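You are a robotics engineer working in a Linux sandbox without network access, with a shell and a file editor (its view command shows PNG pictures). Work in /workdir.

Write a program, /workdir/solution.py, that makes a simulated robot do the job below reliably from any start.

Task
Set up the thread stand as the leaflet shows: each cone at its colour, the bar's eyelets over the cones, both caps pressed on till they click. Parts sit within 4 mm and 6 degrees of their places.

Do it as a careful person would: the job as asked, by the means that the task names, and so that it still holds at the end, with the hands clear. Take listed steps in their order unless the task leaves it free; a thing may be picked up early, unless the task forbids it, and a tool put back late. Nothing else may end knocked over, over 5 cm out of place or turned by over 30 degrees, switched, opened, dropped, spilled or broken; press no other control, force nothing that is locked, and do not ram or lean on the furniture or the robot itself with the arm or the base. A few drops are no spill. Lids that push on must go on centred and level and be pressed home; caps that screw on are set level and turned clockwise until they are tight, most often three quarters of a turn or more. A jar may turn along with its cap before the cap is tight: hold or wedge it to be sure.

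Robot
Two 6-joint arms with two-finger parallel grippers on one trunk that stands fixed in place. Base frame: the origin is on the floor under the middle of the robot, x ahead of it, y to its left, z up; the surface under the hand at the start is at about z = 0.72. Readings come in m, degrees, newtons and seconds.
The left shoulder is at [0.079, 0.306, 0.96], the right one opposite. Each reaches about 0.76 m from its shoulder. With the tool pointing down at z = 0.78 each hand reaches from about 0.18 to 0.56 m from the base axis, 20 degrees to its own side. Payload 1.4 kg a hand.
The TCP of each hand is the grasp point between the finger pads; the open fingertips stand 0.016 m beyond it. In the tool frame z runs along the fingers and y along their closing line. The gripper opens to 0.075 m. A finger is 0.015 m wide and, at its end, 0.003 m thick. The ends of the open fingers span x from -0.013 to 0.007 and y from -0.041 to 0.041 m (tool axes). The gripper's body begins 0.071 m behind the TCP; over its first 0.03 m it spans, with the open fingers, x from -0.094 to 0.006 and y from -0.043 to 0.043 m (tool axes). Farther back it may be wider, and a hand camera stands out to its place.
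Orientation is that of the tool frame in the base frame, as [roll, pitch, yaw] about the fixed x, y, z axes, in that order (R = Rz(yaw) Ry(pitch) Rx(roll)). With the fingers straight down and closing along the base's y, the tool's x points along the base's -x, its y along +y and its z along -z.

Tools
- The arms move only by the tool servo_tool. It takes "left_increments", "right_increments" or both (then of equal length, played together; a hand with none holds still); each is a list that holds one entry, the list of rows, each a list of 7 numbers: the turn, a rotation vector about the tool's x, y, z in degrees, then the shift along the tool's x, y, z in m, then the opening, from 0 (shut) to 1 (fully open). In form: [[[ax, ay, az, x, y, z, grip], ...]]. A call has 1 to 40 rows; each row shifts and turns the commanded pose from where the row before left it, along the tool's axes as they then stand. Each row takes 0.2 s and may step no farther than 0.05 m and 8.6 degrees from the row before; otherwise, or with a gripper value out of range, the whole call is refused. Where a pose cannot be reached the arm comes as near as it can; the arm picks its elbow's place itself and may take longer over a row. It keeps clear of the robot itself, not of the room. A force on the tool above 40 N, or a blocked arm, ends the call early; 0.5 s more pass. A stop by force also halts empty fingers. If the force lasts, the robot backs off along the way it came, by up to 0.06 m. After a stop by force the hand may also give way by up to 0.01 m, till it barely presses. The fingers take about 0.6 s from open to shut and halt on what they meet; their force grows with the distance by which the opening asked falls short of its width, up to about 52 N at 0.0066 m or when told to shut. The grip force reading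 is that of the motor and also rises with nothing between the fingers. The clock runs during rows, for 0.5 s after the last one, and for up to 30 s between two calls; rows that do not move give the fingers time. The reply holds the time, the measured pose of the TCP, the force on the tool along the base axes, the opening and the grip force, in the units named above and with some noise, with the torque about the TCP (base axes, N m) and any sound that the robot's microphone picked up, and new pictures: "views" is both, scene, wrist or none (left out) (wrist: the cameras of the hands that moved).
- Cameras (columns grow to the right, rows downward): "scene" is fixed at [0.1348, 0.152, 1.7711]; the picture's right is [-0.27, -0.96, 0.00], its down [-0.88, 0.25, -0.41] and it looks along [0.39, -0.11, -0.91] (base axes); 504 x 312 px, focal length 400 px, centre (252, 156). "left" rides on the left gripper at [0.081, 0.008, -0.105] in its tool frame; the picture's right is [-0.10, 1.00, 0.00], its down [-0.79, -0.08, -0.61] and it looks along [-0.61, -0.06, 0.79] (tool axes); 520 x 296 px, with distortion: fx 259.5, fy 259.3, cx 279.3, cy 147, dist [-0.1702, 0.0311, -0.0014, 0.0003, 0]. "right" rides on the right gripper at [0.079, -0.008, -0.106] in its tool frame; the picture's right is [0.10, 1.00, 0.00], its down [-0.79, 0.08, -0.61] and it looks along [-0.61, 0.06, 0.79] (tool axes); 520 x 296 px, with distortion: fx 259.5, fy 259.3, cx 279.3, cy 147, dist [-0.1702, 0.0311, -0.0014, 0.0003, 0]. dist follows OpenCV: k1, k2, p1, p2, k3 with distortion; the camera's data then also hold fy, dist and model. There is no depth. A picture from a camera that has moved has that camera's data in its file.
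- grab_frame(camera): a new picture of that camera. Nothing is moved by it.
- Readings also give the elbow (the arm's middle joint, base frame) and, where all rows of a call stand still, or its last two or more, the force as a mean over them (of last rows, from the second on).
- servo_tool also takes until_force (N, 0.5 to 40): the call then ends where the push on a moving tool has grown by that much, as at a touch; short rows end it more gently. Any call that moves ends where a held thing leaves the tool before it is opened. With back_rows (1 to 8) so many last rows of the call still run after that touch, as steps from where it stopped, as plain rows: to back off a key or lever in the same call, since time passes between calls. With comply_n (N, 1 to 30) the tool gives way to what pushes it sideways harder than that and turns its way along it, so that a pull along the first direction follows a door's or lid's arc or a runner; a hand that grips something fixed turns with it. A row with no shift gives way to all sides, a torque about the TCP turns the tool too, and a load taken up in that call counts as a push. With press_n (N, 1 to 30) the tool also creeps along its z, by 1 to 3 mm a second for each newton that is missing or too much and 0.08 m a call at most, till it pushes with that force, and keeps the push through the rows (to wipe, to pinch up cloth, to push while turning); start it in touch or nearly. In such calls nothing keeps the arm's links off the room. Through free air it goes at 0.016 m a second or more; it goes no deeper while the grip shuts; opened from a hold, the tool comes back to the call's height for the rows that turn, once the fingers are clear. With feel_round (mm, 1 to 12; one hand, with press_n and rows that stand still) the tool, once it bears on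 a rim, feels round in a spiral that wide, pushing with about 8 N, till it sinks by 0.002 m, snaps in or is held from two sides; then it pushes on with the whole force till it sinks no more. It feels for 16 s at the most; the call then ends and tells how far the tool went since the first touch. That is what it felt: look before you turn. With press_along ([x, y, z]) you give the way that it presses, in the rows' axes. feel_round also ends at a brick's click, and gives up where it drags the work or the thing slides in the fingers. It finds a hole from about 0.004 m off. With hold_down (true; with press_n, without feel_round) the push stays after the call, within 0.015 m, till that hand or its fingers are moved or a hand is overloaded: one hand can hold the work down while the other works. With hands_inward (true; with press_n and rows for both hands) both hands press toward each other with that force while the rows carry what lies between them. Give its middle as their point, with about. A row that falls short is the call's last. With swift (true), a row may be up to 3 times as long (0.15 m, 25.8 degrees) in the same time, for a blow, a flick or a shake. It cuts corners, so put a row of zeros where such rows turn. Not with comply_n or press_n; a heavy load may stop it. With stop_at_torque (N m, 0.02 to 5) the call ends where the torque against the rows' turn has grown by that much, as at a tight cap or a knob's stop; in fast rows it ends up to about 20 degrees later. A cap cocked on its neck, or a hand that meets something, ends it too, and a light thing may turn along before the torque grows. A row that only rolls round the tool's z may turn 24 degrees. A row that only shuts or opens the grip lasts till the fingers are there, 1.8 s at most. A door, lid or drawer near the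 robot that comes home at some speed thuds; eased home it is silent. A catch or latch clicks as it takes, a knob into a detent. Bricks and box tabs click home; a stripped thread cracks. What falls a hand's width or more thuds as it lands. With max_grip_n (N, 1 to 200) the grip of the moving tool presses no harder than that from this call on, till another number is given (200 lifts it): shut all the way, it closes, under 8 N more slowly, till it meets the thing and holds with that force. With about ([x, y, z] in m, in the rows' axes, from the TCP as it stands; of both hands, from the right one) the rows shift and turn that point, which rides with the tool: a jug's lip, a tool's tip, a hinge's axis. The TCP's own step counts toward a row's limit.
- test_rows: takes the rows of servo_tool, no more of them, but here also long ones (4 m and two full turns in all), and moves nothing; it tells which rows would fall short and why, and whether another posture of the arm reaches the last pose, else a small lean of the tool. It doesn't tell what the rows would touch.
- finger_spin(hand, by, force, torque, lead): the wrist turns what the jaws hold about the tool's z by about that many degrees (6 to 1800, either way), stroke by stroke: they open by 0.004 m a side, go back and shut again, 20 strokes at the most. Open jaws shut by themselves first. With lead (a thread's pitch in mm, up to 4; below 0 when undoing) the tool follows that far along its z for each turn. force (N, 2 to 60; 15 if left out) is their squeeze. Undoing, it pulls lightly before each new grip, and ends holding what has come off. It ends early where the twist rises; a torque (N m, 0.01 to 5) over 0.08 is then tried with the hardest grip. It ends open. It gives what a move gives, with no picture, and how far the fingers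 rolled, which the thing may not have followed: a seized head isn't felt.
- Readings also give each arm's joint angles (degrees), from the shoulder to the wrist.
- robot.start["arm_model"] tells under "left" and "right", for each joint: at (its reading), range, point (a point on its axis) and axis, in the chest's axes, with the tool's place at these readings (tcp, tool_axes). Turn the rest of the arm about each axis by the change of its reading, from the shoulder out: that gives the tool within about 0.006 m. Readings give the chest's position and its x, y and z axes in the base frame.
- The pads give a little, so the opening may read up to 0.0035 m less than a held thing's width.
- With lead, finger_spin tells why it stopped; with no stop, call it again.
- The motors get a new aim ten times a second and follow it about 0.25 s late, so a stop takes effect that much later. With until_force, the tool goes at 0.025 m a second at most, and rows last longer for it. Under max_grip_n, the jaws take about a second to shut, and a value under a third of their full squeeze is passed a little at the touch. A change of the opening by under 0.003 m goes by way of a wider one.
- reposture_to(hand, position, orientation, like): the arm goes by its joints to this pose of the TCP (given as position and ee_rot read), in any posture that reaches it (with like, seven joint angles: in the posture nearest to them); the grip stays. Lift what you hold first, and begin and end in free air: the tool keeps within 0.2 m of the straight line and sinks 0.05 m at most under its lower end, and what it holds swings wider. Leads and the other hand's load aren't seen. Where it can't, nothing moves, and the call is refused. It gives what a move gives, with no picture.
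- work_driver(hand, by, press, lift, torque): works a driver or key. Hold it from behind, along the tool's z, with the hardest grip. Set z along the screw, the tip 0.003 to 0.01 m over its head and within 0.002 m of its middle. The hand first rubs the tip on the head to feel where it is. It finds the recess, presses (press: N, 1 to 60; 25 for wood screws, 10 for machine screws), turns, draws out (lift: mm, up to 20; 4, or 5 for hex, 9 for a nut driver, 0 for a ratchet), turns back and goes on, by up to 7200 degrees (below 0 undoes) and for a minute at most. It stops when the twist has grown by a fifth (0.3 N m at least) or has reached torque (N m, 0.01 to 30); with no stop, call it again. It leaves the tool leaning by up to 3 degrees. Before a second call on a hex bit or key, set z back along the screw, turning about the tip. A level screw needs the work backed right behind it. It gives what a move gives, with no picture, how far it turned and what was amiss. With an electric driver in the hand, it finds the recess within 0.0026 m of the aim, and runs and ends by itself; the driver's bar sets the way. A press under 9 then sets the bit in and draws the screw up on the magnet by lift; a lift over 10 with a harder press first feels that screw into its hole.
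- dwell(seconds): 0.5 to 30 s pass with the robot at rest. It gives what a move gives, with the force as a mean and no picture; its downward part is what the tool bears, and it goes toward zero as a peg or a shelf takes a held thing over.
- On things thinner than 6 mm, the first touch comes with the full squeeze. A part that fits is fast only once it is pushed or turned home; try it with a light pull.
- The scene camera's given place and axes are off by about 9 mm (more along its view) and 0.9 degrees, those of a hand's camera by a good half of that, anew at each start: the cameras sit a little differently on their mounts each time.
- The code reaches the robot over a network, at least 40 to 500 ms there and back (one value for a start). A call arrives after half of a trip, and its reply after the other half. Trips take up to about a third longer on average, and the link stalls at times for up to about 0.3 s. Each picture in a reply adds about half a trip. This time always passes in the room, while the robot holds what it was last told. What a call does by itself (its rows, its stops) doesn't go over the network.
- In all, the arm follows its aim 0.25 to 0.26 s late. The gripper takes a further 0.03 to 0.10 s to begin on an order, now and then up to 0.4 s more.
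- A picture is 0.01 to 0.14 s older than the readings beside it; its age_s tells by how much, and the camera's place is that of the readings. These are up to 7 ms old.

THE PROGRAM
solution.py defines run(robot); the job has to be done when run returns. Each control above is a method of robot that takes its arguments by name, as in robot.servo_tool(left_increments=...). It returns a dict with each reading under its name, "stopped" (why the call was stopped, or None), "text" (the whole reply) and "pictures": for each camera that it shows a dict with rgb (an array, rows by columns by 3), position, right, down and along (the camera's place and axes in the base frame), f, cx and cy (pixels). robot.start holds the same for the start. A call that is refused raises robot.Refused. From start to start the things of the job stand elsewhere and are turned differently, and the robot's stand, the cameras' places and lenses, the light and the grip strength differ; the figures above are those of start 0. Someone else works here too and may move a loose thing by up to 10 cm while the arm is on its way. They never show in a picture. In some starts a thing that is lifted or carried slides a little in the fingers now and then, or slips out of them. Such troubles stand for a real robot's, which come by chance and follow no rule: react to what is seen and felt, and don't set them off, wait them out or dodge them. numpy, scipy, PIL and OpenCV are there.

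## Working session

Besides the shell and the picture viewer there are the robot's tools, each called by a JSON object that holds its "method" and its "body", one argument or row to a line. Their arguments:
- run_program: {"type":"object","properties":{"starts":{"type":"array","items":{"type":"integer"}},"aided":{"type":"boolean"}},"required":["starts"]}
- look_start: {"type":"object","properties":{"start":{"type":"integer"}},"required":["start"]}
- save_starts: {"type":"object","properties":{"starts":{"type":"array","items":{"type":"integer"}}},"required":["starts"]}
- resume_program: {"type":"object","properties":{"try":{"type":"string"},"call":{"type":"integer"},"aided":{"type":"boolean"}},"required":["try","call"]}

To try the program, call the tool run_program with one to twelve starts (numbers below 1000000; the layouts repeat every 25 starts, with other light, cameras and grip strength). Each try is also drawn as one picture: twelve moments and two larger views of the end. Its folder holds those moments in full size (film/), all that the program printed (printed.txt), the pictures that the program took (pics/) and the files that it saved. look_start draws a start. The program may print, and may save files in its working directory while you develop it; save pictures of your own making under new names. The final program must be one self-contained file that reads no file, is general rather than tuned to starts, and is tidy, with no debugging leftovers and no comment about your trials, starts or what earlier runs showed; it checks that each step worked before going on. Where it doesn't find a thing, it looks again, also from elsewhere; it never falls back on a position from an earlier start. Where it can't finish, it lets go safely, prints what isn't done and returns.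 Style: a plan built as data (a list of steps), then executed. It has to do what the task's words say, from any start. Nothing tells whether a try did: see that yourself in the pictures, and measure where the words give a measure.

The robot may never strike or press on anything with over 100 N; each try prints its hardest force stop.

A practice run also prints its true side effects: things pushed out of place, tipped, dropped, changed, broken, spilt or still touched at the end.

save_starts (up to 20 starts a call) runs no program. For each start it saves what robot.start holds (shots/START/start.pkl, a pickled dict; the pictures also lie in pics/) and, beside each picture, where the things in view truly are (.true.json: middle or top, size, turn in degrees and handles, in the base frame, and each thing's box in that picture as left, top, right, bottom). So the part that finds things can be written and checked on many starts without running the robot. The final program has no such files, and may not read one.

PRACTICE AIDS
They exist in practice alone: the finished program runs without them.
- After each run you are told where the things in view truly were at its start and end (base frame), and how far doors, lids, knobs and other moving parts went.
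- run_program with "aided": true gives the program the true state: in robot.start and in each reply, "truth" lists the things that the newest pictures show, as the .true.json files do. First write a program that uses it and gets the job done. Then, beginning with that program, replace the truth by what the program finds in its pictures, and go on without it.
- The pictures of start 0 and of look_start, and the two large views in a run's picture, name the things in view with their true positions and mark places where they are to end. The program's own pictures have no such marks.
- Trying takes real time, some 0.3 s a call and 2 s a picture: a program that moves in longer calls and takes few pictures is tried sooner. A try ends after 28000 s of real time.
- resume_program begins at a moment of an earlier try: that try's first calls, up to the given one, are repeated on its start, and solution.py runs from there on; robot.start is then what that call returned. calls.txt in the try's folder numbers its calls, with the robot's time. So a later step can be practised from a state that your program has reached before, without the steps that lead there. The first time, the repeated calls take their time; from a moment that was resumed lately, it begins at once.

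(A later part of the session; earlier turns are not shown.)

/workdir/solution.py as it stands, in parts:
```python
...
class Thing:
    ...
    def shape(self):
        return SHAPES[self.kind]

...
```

View /workdir/v/a.png

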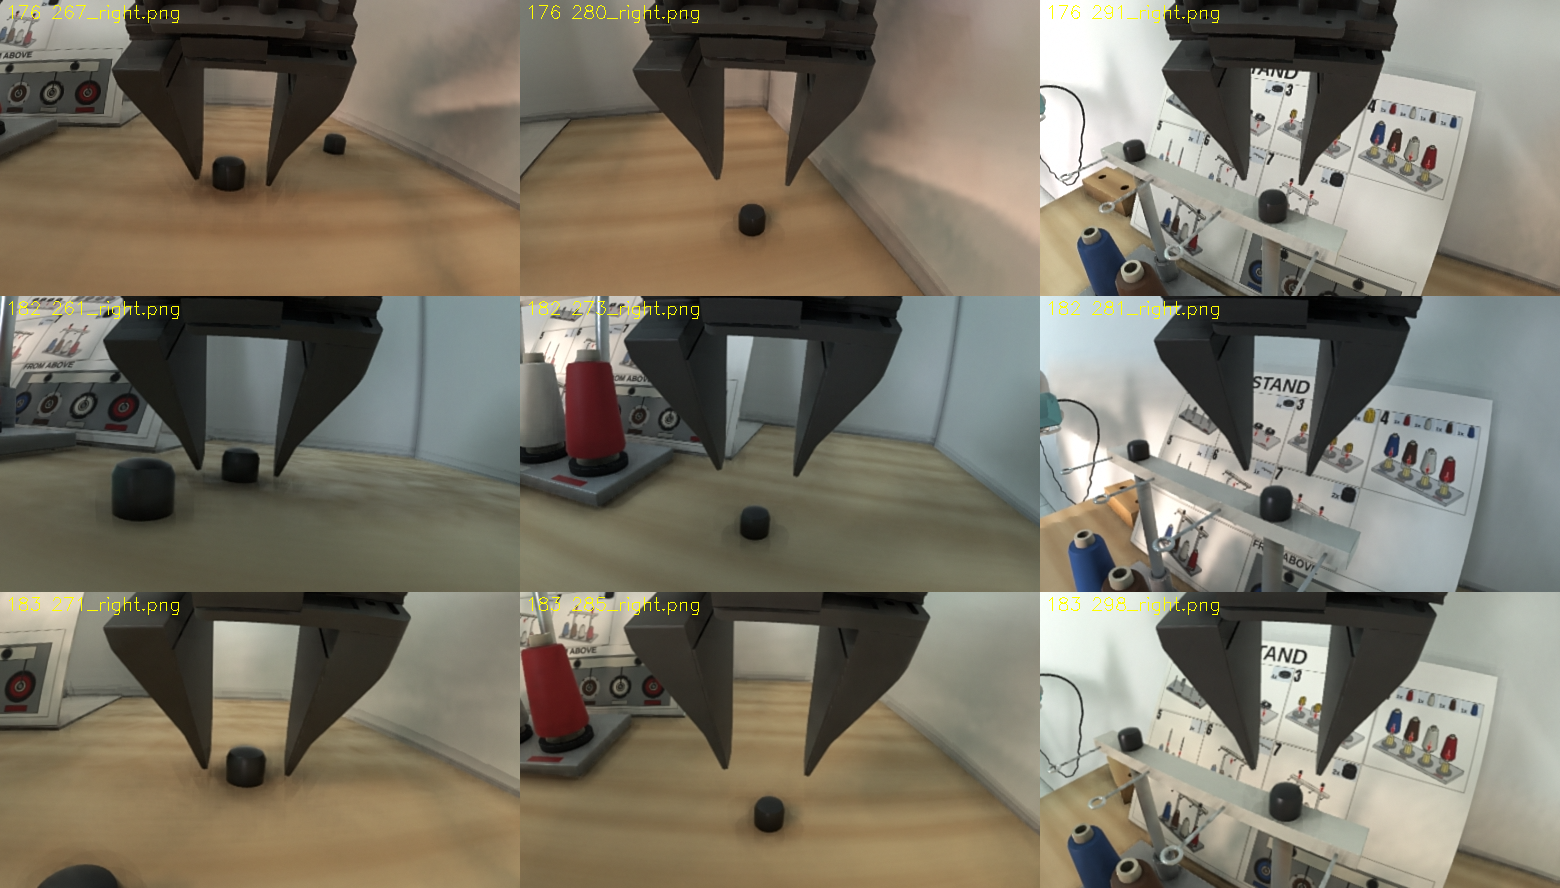

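{"method": "run_program", "body": {
  "starts": [186,187,188,189,190,191,192,193,194,195,196,197]
}}

```text
start 186: the program ran to its end; ended at 831 s after 242 calls; force stops 0; side effects: none; picture: runs/038_start186/film.png
truly, at the start (base frame, m): cone pad middle [0.373, -0.188, 0.724], turned -7.0 degrees; cone holder middle [0.512, -0.164, 0.735], turned 166.0 degrees; thread cone middle [0.486, 0.24, 0.767], turned 134.0 degrees; cone pad middle [0.368, -0.286, 0.724], turned 140.0 degrees; cone holder middle [0.453, -0.425, 0.735], turned 145.0 degrees; thread cone middle [0.37, 0.401, 0.767], turned 109.0 degrees; cone pad middle [0.537, -0.258, 0.724], turned -7.0 degrees; cone holder middle [0.69, -0.3, 0.735], turned 143.0 degrees; thread cone middle [0.399, 0.285, 0.767], turned -79.0 degrees; cone pad middle [0.529, -0.404, 0.724], turned 52.0 degrees; cone holder middle [0.626, -0.331, 0.735], turned -58.0 degrees; thread cone middle [0.529, 0.332, 0.767], turned 130.0 degrees; mast middle [0.692, 0.379, 0.817], turned 2.0 degrees; mast middle [0.695, 0.307, 0.817], turned 2.0 degrees; guide bar middle [0.392, -0.014, 0.726], turned -86.0 degrees; mast cap middle [0.398, -0.39, 0.728], turned 113.0 degrees
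truly, at the end (base frame, m): cone pad middle [0.508, -0.092, 0.738], turned -2.0 degrees; thread cone middle [0.507, 0.133, 0.789], turned 122.0 degrees; cone pad middle [0.506, -0.017, 0.738], turned 174.0 degrees; thread cone middle [0.507, 0.058, 0.789], turned 61.0 degrees; cone pad middle [0.507, 0.057, 0.738], turned 28.0 degrees; thread cone middle [0.508, -0.019, 0.789], turned -112.0 degrees; cone pad middle [0.507, 0.132, 0.738], turned 125.0 degrees; thread cone middle [0.507, -0.094, 0.789], turned 93.0 degrees; mast middle [0.563, -0.055, 0.827], turned -44.0 degrees; mast middle [0.563, 0.095, 0.827], turned -21.0 degrees; guide bar middle [0.538, 0.02, 0.905], turned -90.0 degrees; mast cap middle [0.563, -0.055, 0.92], turned 157.0 degrees; mast cap middle [0.563, 0.095, 0.92], turned 55.0 degrees; iron heat dial middle [0.489, 0.57, 0.94], turned to 0.0 degrees (shut 0.0, open 270.0); iron middle [0.474, 0.569, 0.936], turned 0.0 degrees
truly, parts that move: iron heat dial turns from 0 (shut) to 270 (open) degrees: 0 at the start, 0 to 0 on the way, 0 at the end

start 187: the program ran to its end; ended at 814 s after 234 calls; force stops 0; side effects: none; picture: runs/038_start187/film.png
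truly, at the start (base frame, m): cone pad middle [0.398, -0.412, 0.724], turned 97.0 degrees; cone holder middle [0.53, -0.217, 0.735], turned -82.0 degrees; thread cone middle [0.475, 0.213, 0.767], turned -7.0 degrees; cone pad middle [0.418, -0.316, 0.724], turned 106.0 degrees; cone holder middle [0.469, -0.407, 0.735], turned 160.0 degrees; thread cone middle [0.387, 0.296, 0.767], turned 109.0 degrees; cone pad middle [0.662, -0.291, 0.724], turned 83.0 degrees; cone holder middle [0.446, -0.184, 0.735], turned 57.0 degrees; thread cone middle [0.395, 0.211, 0.767], turned 12.0 degrees; cone pad middle [0.527, -0.32, 0.724], turned -77.0 degrees; cone holder middle [0.739, -0.239, 0.735], turned -145.0 degrees; thread cone middle [0.519, 0.384, 0.767], turned 146.0 degrees; mast middle [0.643, 0.375, 0.817], turned 1.0 degrees; mast middle [0.645, 0.303, 0.817], turned 1.0 degrees; guide bar middle [0.386, 0.011, 0.726], turned -91.0 degrees; mast cap middle [0.438, -0.229, 0.728], turned 93.0 degrees
truly, at the end (base frame, m): cone pad middle [0.506, -0.092, 0.738], turned 141.0 degrees; thread cone middle [0.507, 0.131, 0.789], turned -17.0 degrees; cone pad middle [0.506, -0.018, 0.738], turned 140.0 degrees; thread cone middle [0.507, 0.056, 0.789], turned 80.0 degrees; cone pad middle [0.506, 0.133, 0.738], turned 132.0 degrees; thread cone middle [0.508, -0.018, 0.789], turned -7.0 degrees; cone pad middle [0.507, 0.057, 0.738], turned -34.0 degrees; thread cone middle [0.508, -0.093, 0.789], turned 94.0 degrees; mast middle [0.563, -0.055, 0.827], turned -43.0 degrees; mast middle [0.563, 0.095, 0.827], turned -21.0 degrees; guide bar middle [0.538, 0.02, 0.905], turned -90.0 degrees; mast cap middle [0.563, -0.055, 0.92], turned 109.0 degrees; mast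 cap middle [0.563, 0.095, 0.92], turned 170.0 degrees; iron heat dial middle [0.489, 0.57, 0.94], turned to 0.0 degrees (shut 0.0, open 270.0); iron middle [0.474, 0.569, 0.936], turned 0.0 degrees; mast block middle [0.643, 0.339, 0.738], turned -88.0 degrees
truly, parts that move: iron heat dial turns from 0 (shut) to 270 (open) degrees: 0 at the start, 0 to 0 on the way, 0 at the end

start 188: the program ran to its end; ended at 893 s after 259 calls; force stops 0; side effects: none; picture: runs/038_start188/film.png
truly, at the start (base frame, m): cone pad middle [0.542, -0.227, 0.724], turned -6.0 degrees; cone holder middle [0.445, -0.313, 0.735], turned -15.0 degrees; thread cone middle [0.549, 0.332, 0.767], turned 54.0 degrees; cone pad middle [0.467, -0.386, 0.724], turned -122.0 degrees; cone holder middle [0.459, -0.159, 0.735], turned -57.0 degrees; thread cone middle [0.426, 0.374, 0.767], turned 22.0 degrees; cone pad middle [0.682, -0.266, 0.724], turned -34.0 degrees; cone holder middle [0.611, -0.206, 0.735], turned 112.0 degrees; thread cone middle [0.462, 0.21, 0.767], turned 16.0 degrees; cone pad middle [0.546, -0.139, 0.724], turned -24.0 degrees; cone holder middle [0.748, -0.197, 0.735], turned 100.0 degrees; thread cone middle [0.54, 0.418, 0.767], turned -35.0 degrees; mast middle [0.663, 0.43, 0.817], turned -8.0 degrees; mast middle [0.653, 0.358, 0.817], turned -8.0 degrees; guide bar middle [0.437, 0.029, 0.726], turned 95.0 degrees; mast cap middle [0.38, -0.37, 0.728], turned 83.0 degrees
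truly, at the end (base frame, m): cone pad middle [0.556, 0.032, 0.738], turned 28.0 degrees; thread cone middle [0.556, 0.183, 0.789], turned 37.0 degrees; cone pad middle [0.558, -0.042, 0.738], turned -53.0 degrees; thread cone middle [0.556, 0.107, 0.789], turned -11.0 degrees; cone pad middle [0.557, 0.107, 0.738], turned 19.0 degrees; thread cone middle [0.557, 0.031, 0.789], turned 0.0 degrees; cone pad middle [0.557, 0.183, 0.738], turned 37.0 degrees; thread cone middle [0.556, -0.042, 0.789], turned -66.0 degrees; mast middle [0.613, -0.005, 0.827], turned -50.0 degrees; mast middle [0.613, 0.145, 0.827], turned -29.0 degrees; guide bar middle [0.588, 0.07, 0.905], turned -90.0 degrees; mast cap middle [0.613, 0.145, 0.92], turned 148.0 degrees; mast cap middle [0.613, -0.005, 0.92], turned 109.0 degrees; iron middle [0.524, 0.619, 0.936], turned 0.0 degrees

start 189: the program ran to its end; ended at 856 s after 248 calls; force stops 0; side effects: none; picture: runs/038_start189/film.png
truly, at the start (base frame, m): cone pad middle [0.402, -0.125, 0.724], turned 168.0 degrees; cone holder middle [0.627, -0.376, 0.735], turned -96.0 degrees; thread cone middle [0.515, 0.282, 0.767], turned -40.0 degrees; cone pad middle [0.367, -0.235, 0.724], turned -33.0 degrees; cone holder middle [0.652, -0.182, 0.735], turned -42.0 degrees; thread cone middle [0.398, 0.414, 0.767], turned 80.0 degrees; cone pad middle [0.498, -0.141, 0.724], turned -74.0 degrees; cone holder middle [0.669, -0.29, 0.735], turned 39.0 degrees; thread cone middle [0.414, 0.302, 0.767], turned 35.0 degrees; cone pad middle [0.492, -0.223, 0.724], turned 21.0 degrees; cone holder middle [0.515, -0.299, 0.735], turned 18.0 degrees; thread cone middle [0.494, 0.403, 0.767], turned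 62.0 degrees; mast middle [0.668, 0.422, 0.817], turned -18.0 degrees; mast middle [0.646, 0.353, 0.817], turned -18.0 degrees; guide bar middle [0.395, 0.052, 0.726], turned -90.0 degrees; mast cap middle [0.397, -0.393, 0.728], turned -73.0 degrees
truly, at the end (base frame, m): cone pad middle [0.507, 0.108, 0.738], turned -177.0 degrees; thread cone middle [0.506, 0.182, 0.789], turned -53.0 degrees; cone pad middle [0.507, 0.033, 0.738], turned -14.0 degrees; thread cone middle [0.506, 0.108, 0.789], turned 38.0 degrees; cone pad middle [0.507, 0.183, 0.738], turned -36.0 degrees; thread cone middle [0.507, 0.031, 0.789], turned 4.0 degrees; cone pad middle [0.507, -0.042, 0.738], turned 41.0 degrees; thread cone middle [0.508, -0.043, 0.789], turned 11.0 degrees; mast middle [0.563, -0.005, 0.827], turned -61.0 degrees; mast middle [0.563, 0.145, 0.827], turned -40.0 degrees; guide bar middle [0.537, 0.07, 0.905], turned -90.0 degrees; mast cap middle [0.563, 0.145, 0.92], turned 58.0 degrees; mast cap middle [0.563, -0.005, 0.92], turned -75.0 degrees; iron heat dial middle [0.489, 0.62, 0.94], turned to 0.0 degrees (shut 0.0, open 270.0); iron middle [0.474, 0.619, 0.936], turned 0.0 degrees
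truly, parts that move: iron heat dial turns from 0 (shut) to 270 (open) degrees: 0 at the start, 0 to 0 on the way, 0 at the end
Trying again (pad): the pad is not where it was.

start 190: the program ran to its end; ended at 842 s after 245 calls; force stops 0; side effects: none; picture: runs/038_start190/film.png
truly, at the start (base frame, m): cone pad middle [0.608, -0.301, 0.724], turned -98.0 degrees; cone holder middle [0.432, -0.369, 0.735], turned 140.0 degrees; thread cone middle [0.546, 0.263, 0.767], turned 14.0 degrees; cone pad middle [0.522, -0.425, 0.724], turned -162.0 degrees; cone holder middle [0.729, -0.368, 0.735], turned 109.0 degrees; thread cone middle [0.379, 0.371, 0.767], turned 37.0 degrees; cone pad middle [0.544, -0.206, 0.724], turned -43.0 degrees; cone holder middle [0.654, -0.236, 0.735], turned -14.0 degrees; thread cone middle [0.426, 0.246, 0.767], turned 70.0 degrees; cone pad middle [0.387, -0.228, 0.724], turned 151.0 degrees; cone holder middle [0.365, -0.318, 0.735], turned 8.0 degrees; thread cone middle [0.516, 0.356, 0.767], turned 104.0 degrees; mast middle [0.673, 0.371, 0.817], turned 4.0 degrees; mast middle [0.678, 0.299, 0.817], turned 4.0 degrees; guide bar middle [0.394, 0.019, 0.726], turned 89.0 degrees; mast cap middle [0.452, -0.437, 0.728], turned 112.0 degrees
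truly, at the end (base frame, m): cone pad middle [0.507, -0.017, 0.738], turned -66.0 degrees; thread cone middle [0.508, 0.134, 0.789], turned -2.0 degrees; cone pad middle [0.507, -0.092, 0.738], turned -118.0 degrees; thread cone middle [0.507, 0.056, 0.789], turned -6.0 degrees; cone pad middle [0.507, 0.058, 0.738], turned -16.0 degrees; thread cone middle [0.508, -0.018, 0.789], turned 42.0 degrees; cone pad middle [0.507, 0.133, 0.738], turned -168.0 degrees; thread cone middle [0.507, -0.091, 0.789], turned 47.0 degrees; mast middle [0.563, 0.095, 0.827], turned -25.0 degrees; mast middle [0.563, -0.055, 0.827], turned -31.0 degrees; guide bar middle [0.538, 0.019, 0.905], turned -90.0 degrees; mast cap middle [0.563, -0.055, 0.92], turned -174.0 degrees; mast cap middle [0.563, 0.095, 0.92], turned 177.0 degrees; iron heat dial middle [0.489, 0.57, 0.94], turned to 0.0 degrees (shut 0.0, open 270.0); iron middle [0.474, 0.569, 0.936], turned 0.0 degrees
truly, parts that move: iron heat dial turns from 0 (shut) to 270 (open) degrees: 0 at the start, 0 to 0 on the way, 0 at the end

start 191: the program ran to its end; ended at 890 s after 245 calls; force stops 0; side effects: none; picture: runs/038_start191/film.png
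truly, at the start (base frame, m): cone pad middle [0.456, -0.275, 0.724], turned -51.0 degrees; cone holder middle [0.554, -0.187, 0.735], turned -115.0 degrees; thread cone middle [0.5, 0.228, 0.767], turned 176.0 degrees; cone pad middle [0.621, -0.281, 0.724], turned -41.0 degrees; cone holder middle [0.703, -0.352, 0.735], turned -171.0 degrees; thread cone middle [0.394, 0.361, 0.767], turned -51.0 degrees; cone pad middle [0.374, -0.245, 0.724], turned 75.0 degrees; cone holder middle [0.599, -0.42, 0.735], turned -130.0 degrees; thread cone middle [0.421, 0.27, 0.767], turned 48.0 degrees; cone pad middle [0.372, -0.379, 0.724], turned 5.0 degrees; cone holder middle [0.676, -0.21, 0.735], turned 123.0 degrees; thread cone middle [0.505, 0.354, 0.767], turned -23.0 degrees; mast middle [0.662, 0.372, 0.817], turned -9.0 degrees; mast middle [0.652, 0.301, 0.817], turned -9.0 degrees; guide bar middle [0.379, 0.036, 0.726], turned 96.0 degrees; mast cap middle [0.371, -0.437, 0.728], turned 64.0 degrees
truly, at the end (base frame, m): cone pad middle [0.506, -0.017, 0.738], turned -22.0 degrees; thread cone middle [0.508, 0.133, 0.789], turned 161.0 degrees; cone pad middle [0.506, 0.132, 0.738], turned 11.0 degrees; thread cone middle [0.508, 0.057, 0.789], turned -90.0 degrees; cone pad middle [0.506, -0.093, 0.738], turned 93.0 degrees; thread cone middle [0.508, -0.019, 0.789], turned 17.0 degrees; cone pad middle [0.506, 0.057, 0.738], turned 59.0 degrees; thread cone middle [0.506, -0.093, 0.789], turned -80.0 degrees; mast middle [0.563, -0.055, 0.827], turned -52.0 degrees; mast middle [0.563, 0.095, 0.827], turned -32.0 degrees; guide bar middle [0.538, 0.019, 0.905], turned -90.0 degrees; mast cap middle [0.563, -0.055, 0.92], turned 142.0 degrees;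 mast cap middle [0.563, 0.095, 0.92], turned -153.0 degrees; iron heat dial middle [0.489, 0.57, 0.94], turned to 0.0 degrees (shut 0.0, open 270.0); iron middle [0.474, 0.569, 0.936], turned 0.0 degrees
truly, parts that move: iron heat dial turns from 0 (shut) to 270 (open) degrees: 0 at the start, 0 to 0 on the way, 0 at the end

start 192: the program ran to its end; ended at 772 s after 224 calls; force stops 0; side effects: none; picture: runs/038_start192/film.png
truly, at the start (base frame, m): cone pad middle [0.365, -0.149, 0.724], turned 102.0 degrees; cone holder middle [0.376, -0.301, 0.735], turned 21.0 degrees; thread cone middle [0.536, 0.289, 0.767], turned -39.0 degrees; cone pad middle [0.366, -0.37, 0.724], turned 75.0 degrees; cone holder middle [0.571, -0.224, 0.735], turned -98.0 degrees; thread cone middle [0.438, 0.409, 0.767], turned -14.0 degrees; cone pad middle [0.454, -0.233, 0.724], turned 13.0 degrees; cone holder middle [0.629, -0.231, 0.735], turned -51.0 degrees; thread cone middle [0.444, 0.251, 0.767], turned -5.0 degrees; cone pad middle [0.675, -0.327, 0.724], turned -23.0 degrees; cone holder middle [0.528, -0.276, 0.735], turned -114.0 degrees; thread cone middle [0.559, 0.388, 0.767], turned 119.0 degrees; mast middle [0.67, 0.366, 0.817], turned -2.0 degrees; mast middle [0.667, 0.294, 0.817], turned -2.0 degrees; guide bar middle [0.396, 0.039, 0.726], turned -97.0 degrees; mast cap middle [0.443, -0.324, 0.728], turned 58.0 degrees
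truly, at the end (base frame, m): cone pad middle [0.506, -0.017, 0.738], turned 120.0 degrees; thread cone middle [0.507, 0.133, 0.789], turned -59.0 degrees; cone pad middle [0.506, 0.058, 0.738], turned 127.0 degrees; thread cone middle [0.507, 0.057, 0.789], turned -59.0 degrees; cone pad middle [0.506, 0.133, 0.738], turned 62.0 degrees; thread cone middle [0.507, -0.017, 0.789], turned -33.0 degrees; cone pad middle [0.506, -0.092, 0.738], turned 4.0 degrees; thread cone middle [0.508, -0.092, 0.789], turned 67.0 degrees; mast middle [0.563, -0.055, 0.827], turned -44.0 degrees; mast middle [0.563, 0.095, 0.827], turned -25.0 degrees; guide bar middle [0.538, 0.019, 0.905], turned -90.0 degrees; mast cap middle [0.563, -0.055, 0.92], turned 88.0 degrees; mast cap middle [0.563, 0.095, 0.92], turned -165.0 degrees; iron heat dial middle [0.489, 0.57, 0.94], turned to 0.0 degrees (shut 0.0, open 270.0); iron middle [0.474, 0.569, 0.936], turned 0.0 degrees
truly, parts that move: iron heat dial turns from 0 (shut) to 270 (open) degrees: 0 at the start, 0 to 0 on the way, 0 at the end
Trying again (pad): the pad is not where it was.

start 193: the program ran to its end; ended at 820 s after 233 calls; force stops 0; side effects: none; picture: runs/038_start193/film.png
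truly, at the start (base frame, m): cone pad middle [0.549, -0.181, 0.724], turned 90.0 degrees; cone holder middle [0.656, -0.243, 0.735], turned -76.0 degrees; thread cone middle [0.473, 0.251, 0.767], turned -63.0 degrees; cone pad middle [0.49, -0.441, 0.724], turned 9.0 degrees; cone holder middle [0.684, -0.318, 0.735], turned 147.0 degrees; thread cone middle [0.392, 0.323, 0.767], turned -92.0 degrees; cone pad middle [0.38, -0.354, 0.724], turned -21.0 degrees; cone holder middle [0.64, -0.371, 0.735], turned 63.0 degrees; thread cone middle [0.371, 0.244, 0.767], turned 151.0 degrees; cone pad middle [0.455, -0.267, 0.724], turned -101.0 degrees; cone holder middle [0.386, -0.182, 0.735], turned -123.0 degrees; thread cone middle [0.501, 0.356, 0.767], turned 14.0 degrees; mast middle [0.626, 0.382, 0.817], turned 1.0 degrees; mast middle [0.628, 0.31, 0.817], turned 1.0 degrees; guide bar middle [0.388, 0.035, 0.726], turned -94.0 degrees; mast cap middle [0.454, -0.38, 0.728], turned -60.0 degrees
truly, at the end (base frame, m): cone pad middle [0.508, 0.133, 0.738], turned 133.0 degrees; thread cone middle [0.508, 0.133, 0.789], turned -78.0 degrees; cone pad middle [0.507, -0.093, 0.738], turned 99.0 degrees; thread cone middle [0.508, 0.056, 0.789], turned -125.0 degrees; cone pad middle [0.506, 0.057, 0.738], turned 26.0 degrees; thread cone middle [0.506, -0.018, 0.789], turned 125.0 degrees; cone pad middle [0.507, -0.018, 0.738], turned -74.0 degrees; thread cone middle [0.508, -0.092, 0.789], turned -18.0 degrees; mast middle [0.563, -0.055, 0.827], turned -43.0 degrees; mast middle [0.563, 0.095, 0.827], turned -22.0 degrees; guide bar middle [0.538, 0.019, 0.905], turned -90.0 degrees; mast cap middle [0.563, -0.055, 0.92], turned -22.0 degrees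; mast cap middle [0.563, 0.095, 0.92], turned -64.0 degrees; iron heat dial middle [0.489, 0.57, 0.94], turned to 0.0 degrees (shut 0.0, open 270.0); iron middle [0.474, 0.569, 0.936], turned 0.0 degrees; mast block middle [0.626, 0.346, 0.738], turned -89.0 degrees
truly, parts that move: iron heat dial turns from 0 (shut) to 270 (open) degrees: 0 at the start, 0 to 0 on the way, 0 at the end

start 194: the program ran to its end; ended at 879 s after 266 calls; force stops 0; side effects: none; picture: runs/038_start194/film.png
truly, at the start (base frame, m): cone pad middle [0.434, -0.179, 0.724], turned 31.0 degrees; cone holder middle [0.552, -0.493, 0.735], turned -120.0 degrees; thread cone middle [0.56, 0.184, 0.767], turned -150.0 degrees; cone pad middle [0.556, -0.361, 0.724], turned 159.0 degrees; cone holder middle [0.547, -0.252, 0.735], turned 133.0 degrees; thread cone middle [0.455, 0.27, 0.767], turned -177.0 degrees; cone pad middle [0.75, -0.3, 0.724], turned 11.0 degrees; cone holder middle [0.444, -0.334, 0.735], turned -172.0 degrees; thread cone middle [0.469, 0.193, 0.767], turned -71.0 degrees; cone pad middle [0.661, -0.419, 0.724], turned -18.0 degrees; cone holder middle [0.397, -0.465, 0.735], turned -125.0 degrees; thread cone middle [0.59, 0.268, 0.767], turned -131.0 degrees; mast middle [0.716, 0.31, 0.817], turned 22.0 degrees; mast middle [0.743, 0.243, 0.817], turned 22.0 degrees; guide bar middle [0.43, 0.011, 0.726], turned 79.0 degrees; mast cap middle [0.433, -0.256, 0.728], turned -44.0 degrees
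truly, at the end (base frame, m): cone pad middle [0.557, 0.008, 0.738], turned 45.0 degrees; thread cone middle [0.557, 0.082, 0.789], turned -161.0 degrees; cone pad middle [0.556, -0.067, 0.738], turned -176.0 degrees; thread cone middle [0.558, 0.006, 0.789], turned 156.0 degrees; cone pad middle [0.558, -0.143, 0.738], turned 18.0 degrees; thread cone middle [0.556, -0.068, 0.789], turned -101.0 degrees; cone pad middle [0.556, 0.083, 0.738], turned 47.0 degrees; thread cone middle [0.557, -0.144, 0.789], turned -142.0 degrees; mast middle [0.613, 0.045, 0.827], turned -5.0 degrees; mast middle [0.613, -0.105, 0.827], turned -11.0 degrees; guide bar middle [0.587, -0.03, 0.905], turned -90.0 degrees; mast cap middle [0.613, -0.106, 0.92], turned -32.0 degrees; mast cap middle [0.613, 0.045, 0.92], turned -70.0 degrees; iron heat dial middle [0.539, 0.52, 0.94], turned to 0.0 degrees (shut 0.0, open 270.0); iron middle [0.524, 0.519, 0.936], turned 0.0 degrees
truly, parts that move: iron heat dial turns from 0 (shut) to 270 (open) degrees: 0 at the start, 0 to 0 on the way, 0 at the end
Trying again (pad): the pad is not where it was.

start 195: the program ran to its end; ended at 799 s after 240 calls; force stops 0; side effects: none; picture: runs/038_start195/film.png
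truly, at the start (base frame, m): cone pad middle [0.34, -0.186, 0.724], turned -98.0 degrees; cone holder middle [0.46, -0.452, 0.735], turned -154.0 degrees; thread cone middle [0.452, 0.234, 0.767], turned -11.0 degrees; cone pad middle [0.405, -0.289, 0.724], turned 7.0 degrees; cone holder middle [0.366, -0.358, 0.735], turned -99.0 degrees; thread cone middle [0.365, 0.336, 0.767], turned 7.0 degrees; cone pad middle [0.433, -0.176, 0.724], turned 158.0 degrees; cone holder middle [0.649, -0.278, 0.735], turned 125.0 degrees; thread cone middle [0.373, 0.235, 0.767], turned 127.0 degrees; cone pad middle [0.705, -0.352, 0.724], turned 97.0 degrees; cone holder middle [0.572, -0.256, 0.735], turned -141.0 degrees; thread cone middle [0.496, 0.339, 0.767], turned -110.0 degrees; mast middle [0.609, 0.358, 0.817], turned 2.0 degrees; mast middle [0.611, 0.286, 0.817], turned 2.0 degrees; guide bar middle [0.401, 0.025, 0.726], turned -91.0 degrees; mast cap middle [0.447, -0.383, 0.728], turned 148.0 degrees
truly, at the end (base frame, m): cone pad middle [0.507, 0.057, 0.738], turned -82.0 degrees; thread cone middle [0.508, 0.132, 0.789], turned -22.0 degrees; cone pad middle [0.507, 0.133, 0.738], turned 57.0 degrees; thread cone middle [0.507, 0.056, 0.789], turned -28.0 degrees; cone pad middle [0.507, -0.017, 0.738], turned 174.0 degrees; thread cone middle [0.508, -0.017, 0.789], turned 102.0 degrees; cone pad middle [0.507, -0.092, 0.738], turned 127.0 degrees; thread cone middle [0.506, -0.093, 0.789], turned -176.0 degrees; mast middle [0.563, -0.055, 0.827], turned -42.0 degrees; mast middle [0.563, 0.095, 0.827], turned -20.0 degrees; guide bar middle [0.538, 0.02, 0.905], turned -90.0 degrees; mast cap middle [0.563, 0.095, 0.92], turned -162.0 degrees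; mast cap middle [0.563, -0.055, 0.92], turned 158.0 degrees; iron heat dial middle [0.489, 0.57, 0.94], turned to 0.0 degrees (shut 0.0, open 270.0); iron middle [0.474, 0.569, 0.936], turned 0.0 degrees; mast block middle [0.61, 0.321, 0.738], turned -88.0 degrees
truly, parts that move: iron heat dial turns from 0 (shut) to 270 (open) degrees: 0 at the start, 0 to 0 on the way, 0 at the end

start 196: the program ran to its end; ended at 844 s after 253 calls; force stops 0; side effects: none; picture: runs/038_start196/film.png
truly, at the start (base frame, m): cone pad middle [0.393, -0.176, 0.724], turned 41.0 degrees; cone holder middle [0.572, -0.263, 0.735], turned 148.0 degrees; thread cone middle [0.499, 0.257, 0.767], turned -98.0 degrees; cone pad middle [0.407, -0.268, 0.724], turned -16.0 degrees; cone holder middle [0.488, -0.437, 0.735], turned -80.0 degrees; thread cone middle [0.351, 0.396, 0.767], turned 165.0 degrees; cone pad middle [0.494, -0.275, 0.724], turned -91.0 degrees; cone holder middle [0.59, -0.417, 0.735], turned 125.0 degrees; thread cone middle [0.398, 0.213, 0.767], turned -151.0 degrees; cone pad middle [0.494, -0.192, 0.724], turned 53.0 degrees; cone holder middle [0.412, -0.334, 0.735], turned 47.0 degrees; thread cone middle [0.493, 0.349, 0.767], turned -124.0 degrees; mast middle [0.612, 0.378, 0.817], turned 3.0 degrees; mast middle [0.616, 0.306, 0.817], turned 3.0 degrees; guide bar middle [0.376, 0.025, 0.726], turned -89.0 degrees; mast cap middle [0.429, -0.39, 0.728], turned -142.0 degrees
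truly, at the end (base frame, m): cone pad middle [0.507, 0.058, 0.738], turned 60.0 degrees; thread cone middle [0.506, 0.132, 0.789], turned -114.0 degrees; cone pad middle [0.506, -0.018, 0.738], turned 11.0 degrees; thread cone middle [0.508, 0.057, 0.789], turned 117.0 degrees; cone pad middle [0.506, -0.092, 0.738], turned -69.0 degrees; thread cone middle [0.508, -0.018, 0.789], turned -173.0 degrees; cone pad middle [0.507, 0.133, 0.738], turned 90.0 degrees; thread cone middle [0.508, -0.092, 0.789], turned -178.0 degrees; mast middle [0.563, -0.055, 0.827], turned -42.0 degrees; mast middle [0.563, 0.095, 0.827], turned -20.0 degrees; guide bar middle [0.538, 0.02, 0.905], turned -90.0 degrees; mast cap middle [0.563, -0.055, 0.92], turned -101.0 degrees; mast cap middle [0.563, 0.095, 0.92], turned -60.0 degrees; iron middle [0.474, 0.569, 0.936], turned 0.0 degrees; mast block middle [0.614, 0.342, 0.738], turned -87.0 degrees
truly, parts that move: iron heat dial turns from 0 (shut) to 270 (open) degrees: 0 at the start, 0 to 0 on the way, 0 at the end

start 197: the program ran to its end; ended at 809 s after 236 calls; force stops 0; side effects: none; picture: runs/038_start197/film.png
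truly, at the start (base frame, m): cone pad middle [0.327, -0.428, 0.724], turned 124.0 degrees; cone holder middle [0.625, -0.439, 0.735], turned -58.0 degrees; thread cone middle [0.432, 0.231, 0.767], turned -176.0 degrees; cone pad middle [0.479, -0.236, 0.724], turned 37.0 degrees; cone holder middle [0.53, -0.388, 0.735], turned 89.0 degrees; thread cone middle [0.377, 0.385, 0.767], turned 76.0 degrees; cone pad middle [0.675, -0.294, 0.724], turned -10.0 degrees; cone holder middle [0.327, -0.152, 0.735], turned -139.0 degrees; thread cone middle [0.329, 0.24, 0.767], turned 156.0 degrees; cone pad middle [0.355, -0.345, 0.724], turned 79.0 degrees; cone holder middle [0.441, -0.347, 0.735], turned -112.0 degrees; thread cone middle [0.457, 0.336, 0.767], turned 64.0 degrees; mast middle [0.555, 0.382, 0.817], turned -1.0 degrees; mast middle [0.554, 0.31, 0.817], turned -1.0 degrees; guide bar middle [0.344, 0.02, 0.726], turned -90.0 degrees; mast cap middle [0.41, -0.239, 0.728], turned 76.0 degrees
truly, at the end (base frame, m): cone pad middle [0.457, -0.092, 0.738], turned -140.0 degrees; thread cone middle [0.457, 0.132, 0.789], turned 171.0 degrees; cone pad middle [0.457, 0.133, 0.738], turned 84.0 degrees; thread cone middle [0.457, 0.059, 0.789], turned 30.0 degrees; cone pad middle [0.457, -0.017, 0.738], turned 22.0 degrees; thread cone middle [0.457, -0.017, 0.789], turned 132.0 degrees; cone pad middle [0.457, 0.058, 0.738], turned 131.0 degrees; thread cone middle [0.458, -0.092, 0.789], turned 15.0 degrees; mast middle [0.513, -0.055, 0.827], turned -51.0 degrees; mast middle [0.513, 0.095, 0.827], turned -28.0 degrees; guide bar middle [0.489, 0.02, 0.905], turned -90.0 degrees; mast cap middle [0.513, -0.055, 0.92], turned 97.0 degrees; mast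 cap middle [0.513, 0.095, 0.92], turned 17.0 degrees; iron heat dial middle [0.439, 0.57, 0.94], turned to 0.0 degrees (shut 0.0, open 270.0); iron middle [0.424, 0.569, 0.936], turned 0.0 degrees; mast block middle [0.554, 0.346, 0.738], turned -91.0 degrees
truly, parts that move: iron heat dial turns from 0 (shut) to 270 (open) degrees: 0 at the start, 0 to 0 on the way, 0 at the end
```

```bash
cd /workdir; cmp solution.py final_v10.py && echo same; head -3 runs/038_start186/calls.txt | cut -c1-200; for d in runs/03[78]_*; do echo -n "${d##*start}:$(grep -ci 'snap\|click' $d/calls.txt) "; done; echo; grep -L xxxx runs/03[78]_*/printed.txt | xargs grep -H "Stopped"; python - <<'EOF'
import cv2,glob,numpy as np
ims=[]
for s in range(186,198):
    im=cv2.imread(f'runs/038_start{s}/film.png'); h=im.shape[0]; im=im[600:]
    im=cv2.resize(im,(960,300),interpolation=cv2.INTER_AREA); cv2.putText(im,str(s),(5,25),0,0.8,(0,255,255),2); 
    a=cv2.resize(cv2.imread(sorted(glob.glob(f'runs/038_start{s}/film/*.png'))[-1]),(480,300),interpolation=cv2.INTER_AREA); cv2.putText(a,str(s),(5,25),0,0.8,(0,255,255),2)
    b=cv2.imread(sorted(glob.glob(f'runs/038_start{s}/pics/*.png'))[-1])[::-1,::-1]; b=cv2.resize(np.ascontiguousarray(b),(480,300),interpolation=cv2.INTER_AREA)
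    ims+= [a,b]
cv2.imwrite('v/a.png',np.vstack([np.hstack(ims[i:i+4]) for i in range(0,24,4)]))
EOF
```

```text
same
1 1.2 s servo_tool
2 2.1 s reposture_to
3 6.2 s servo_tool
174:0 175:0 176:0 177:0 178:0 179:0 180:0 181:0 182:0 183:0 184:0 185:0 186:0 187:0 188:0 189:0 190:0 191:0 192:0 193:0 194:0 195:0 196:0 197:0 
```

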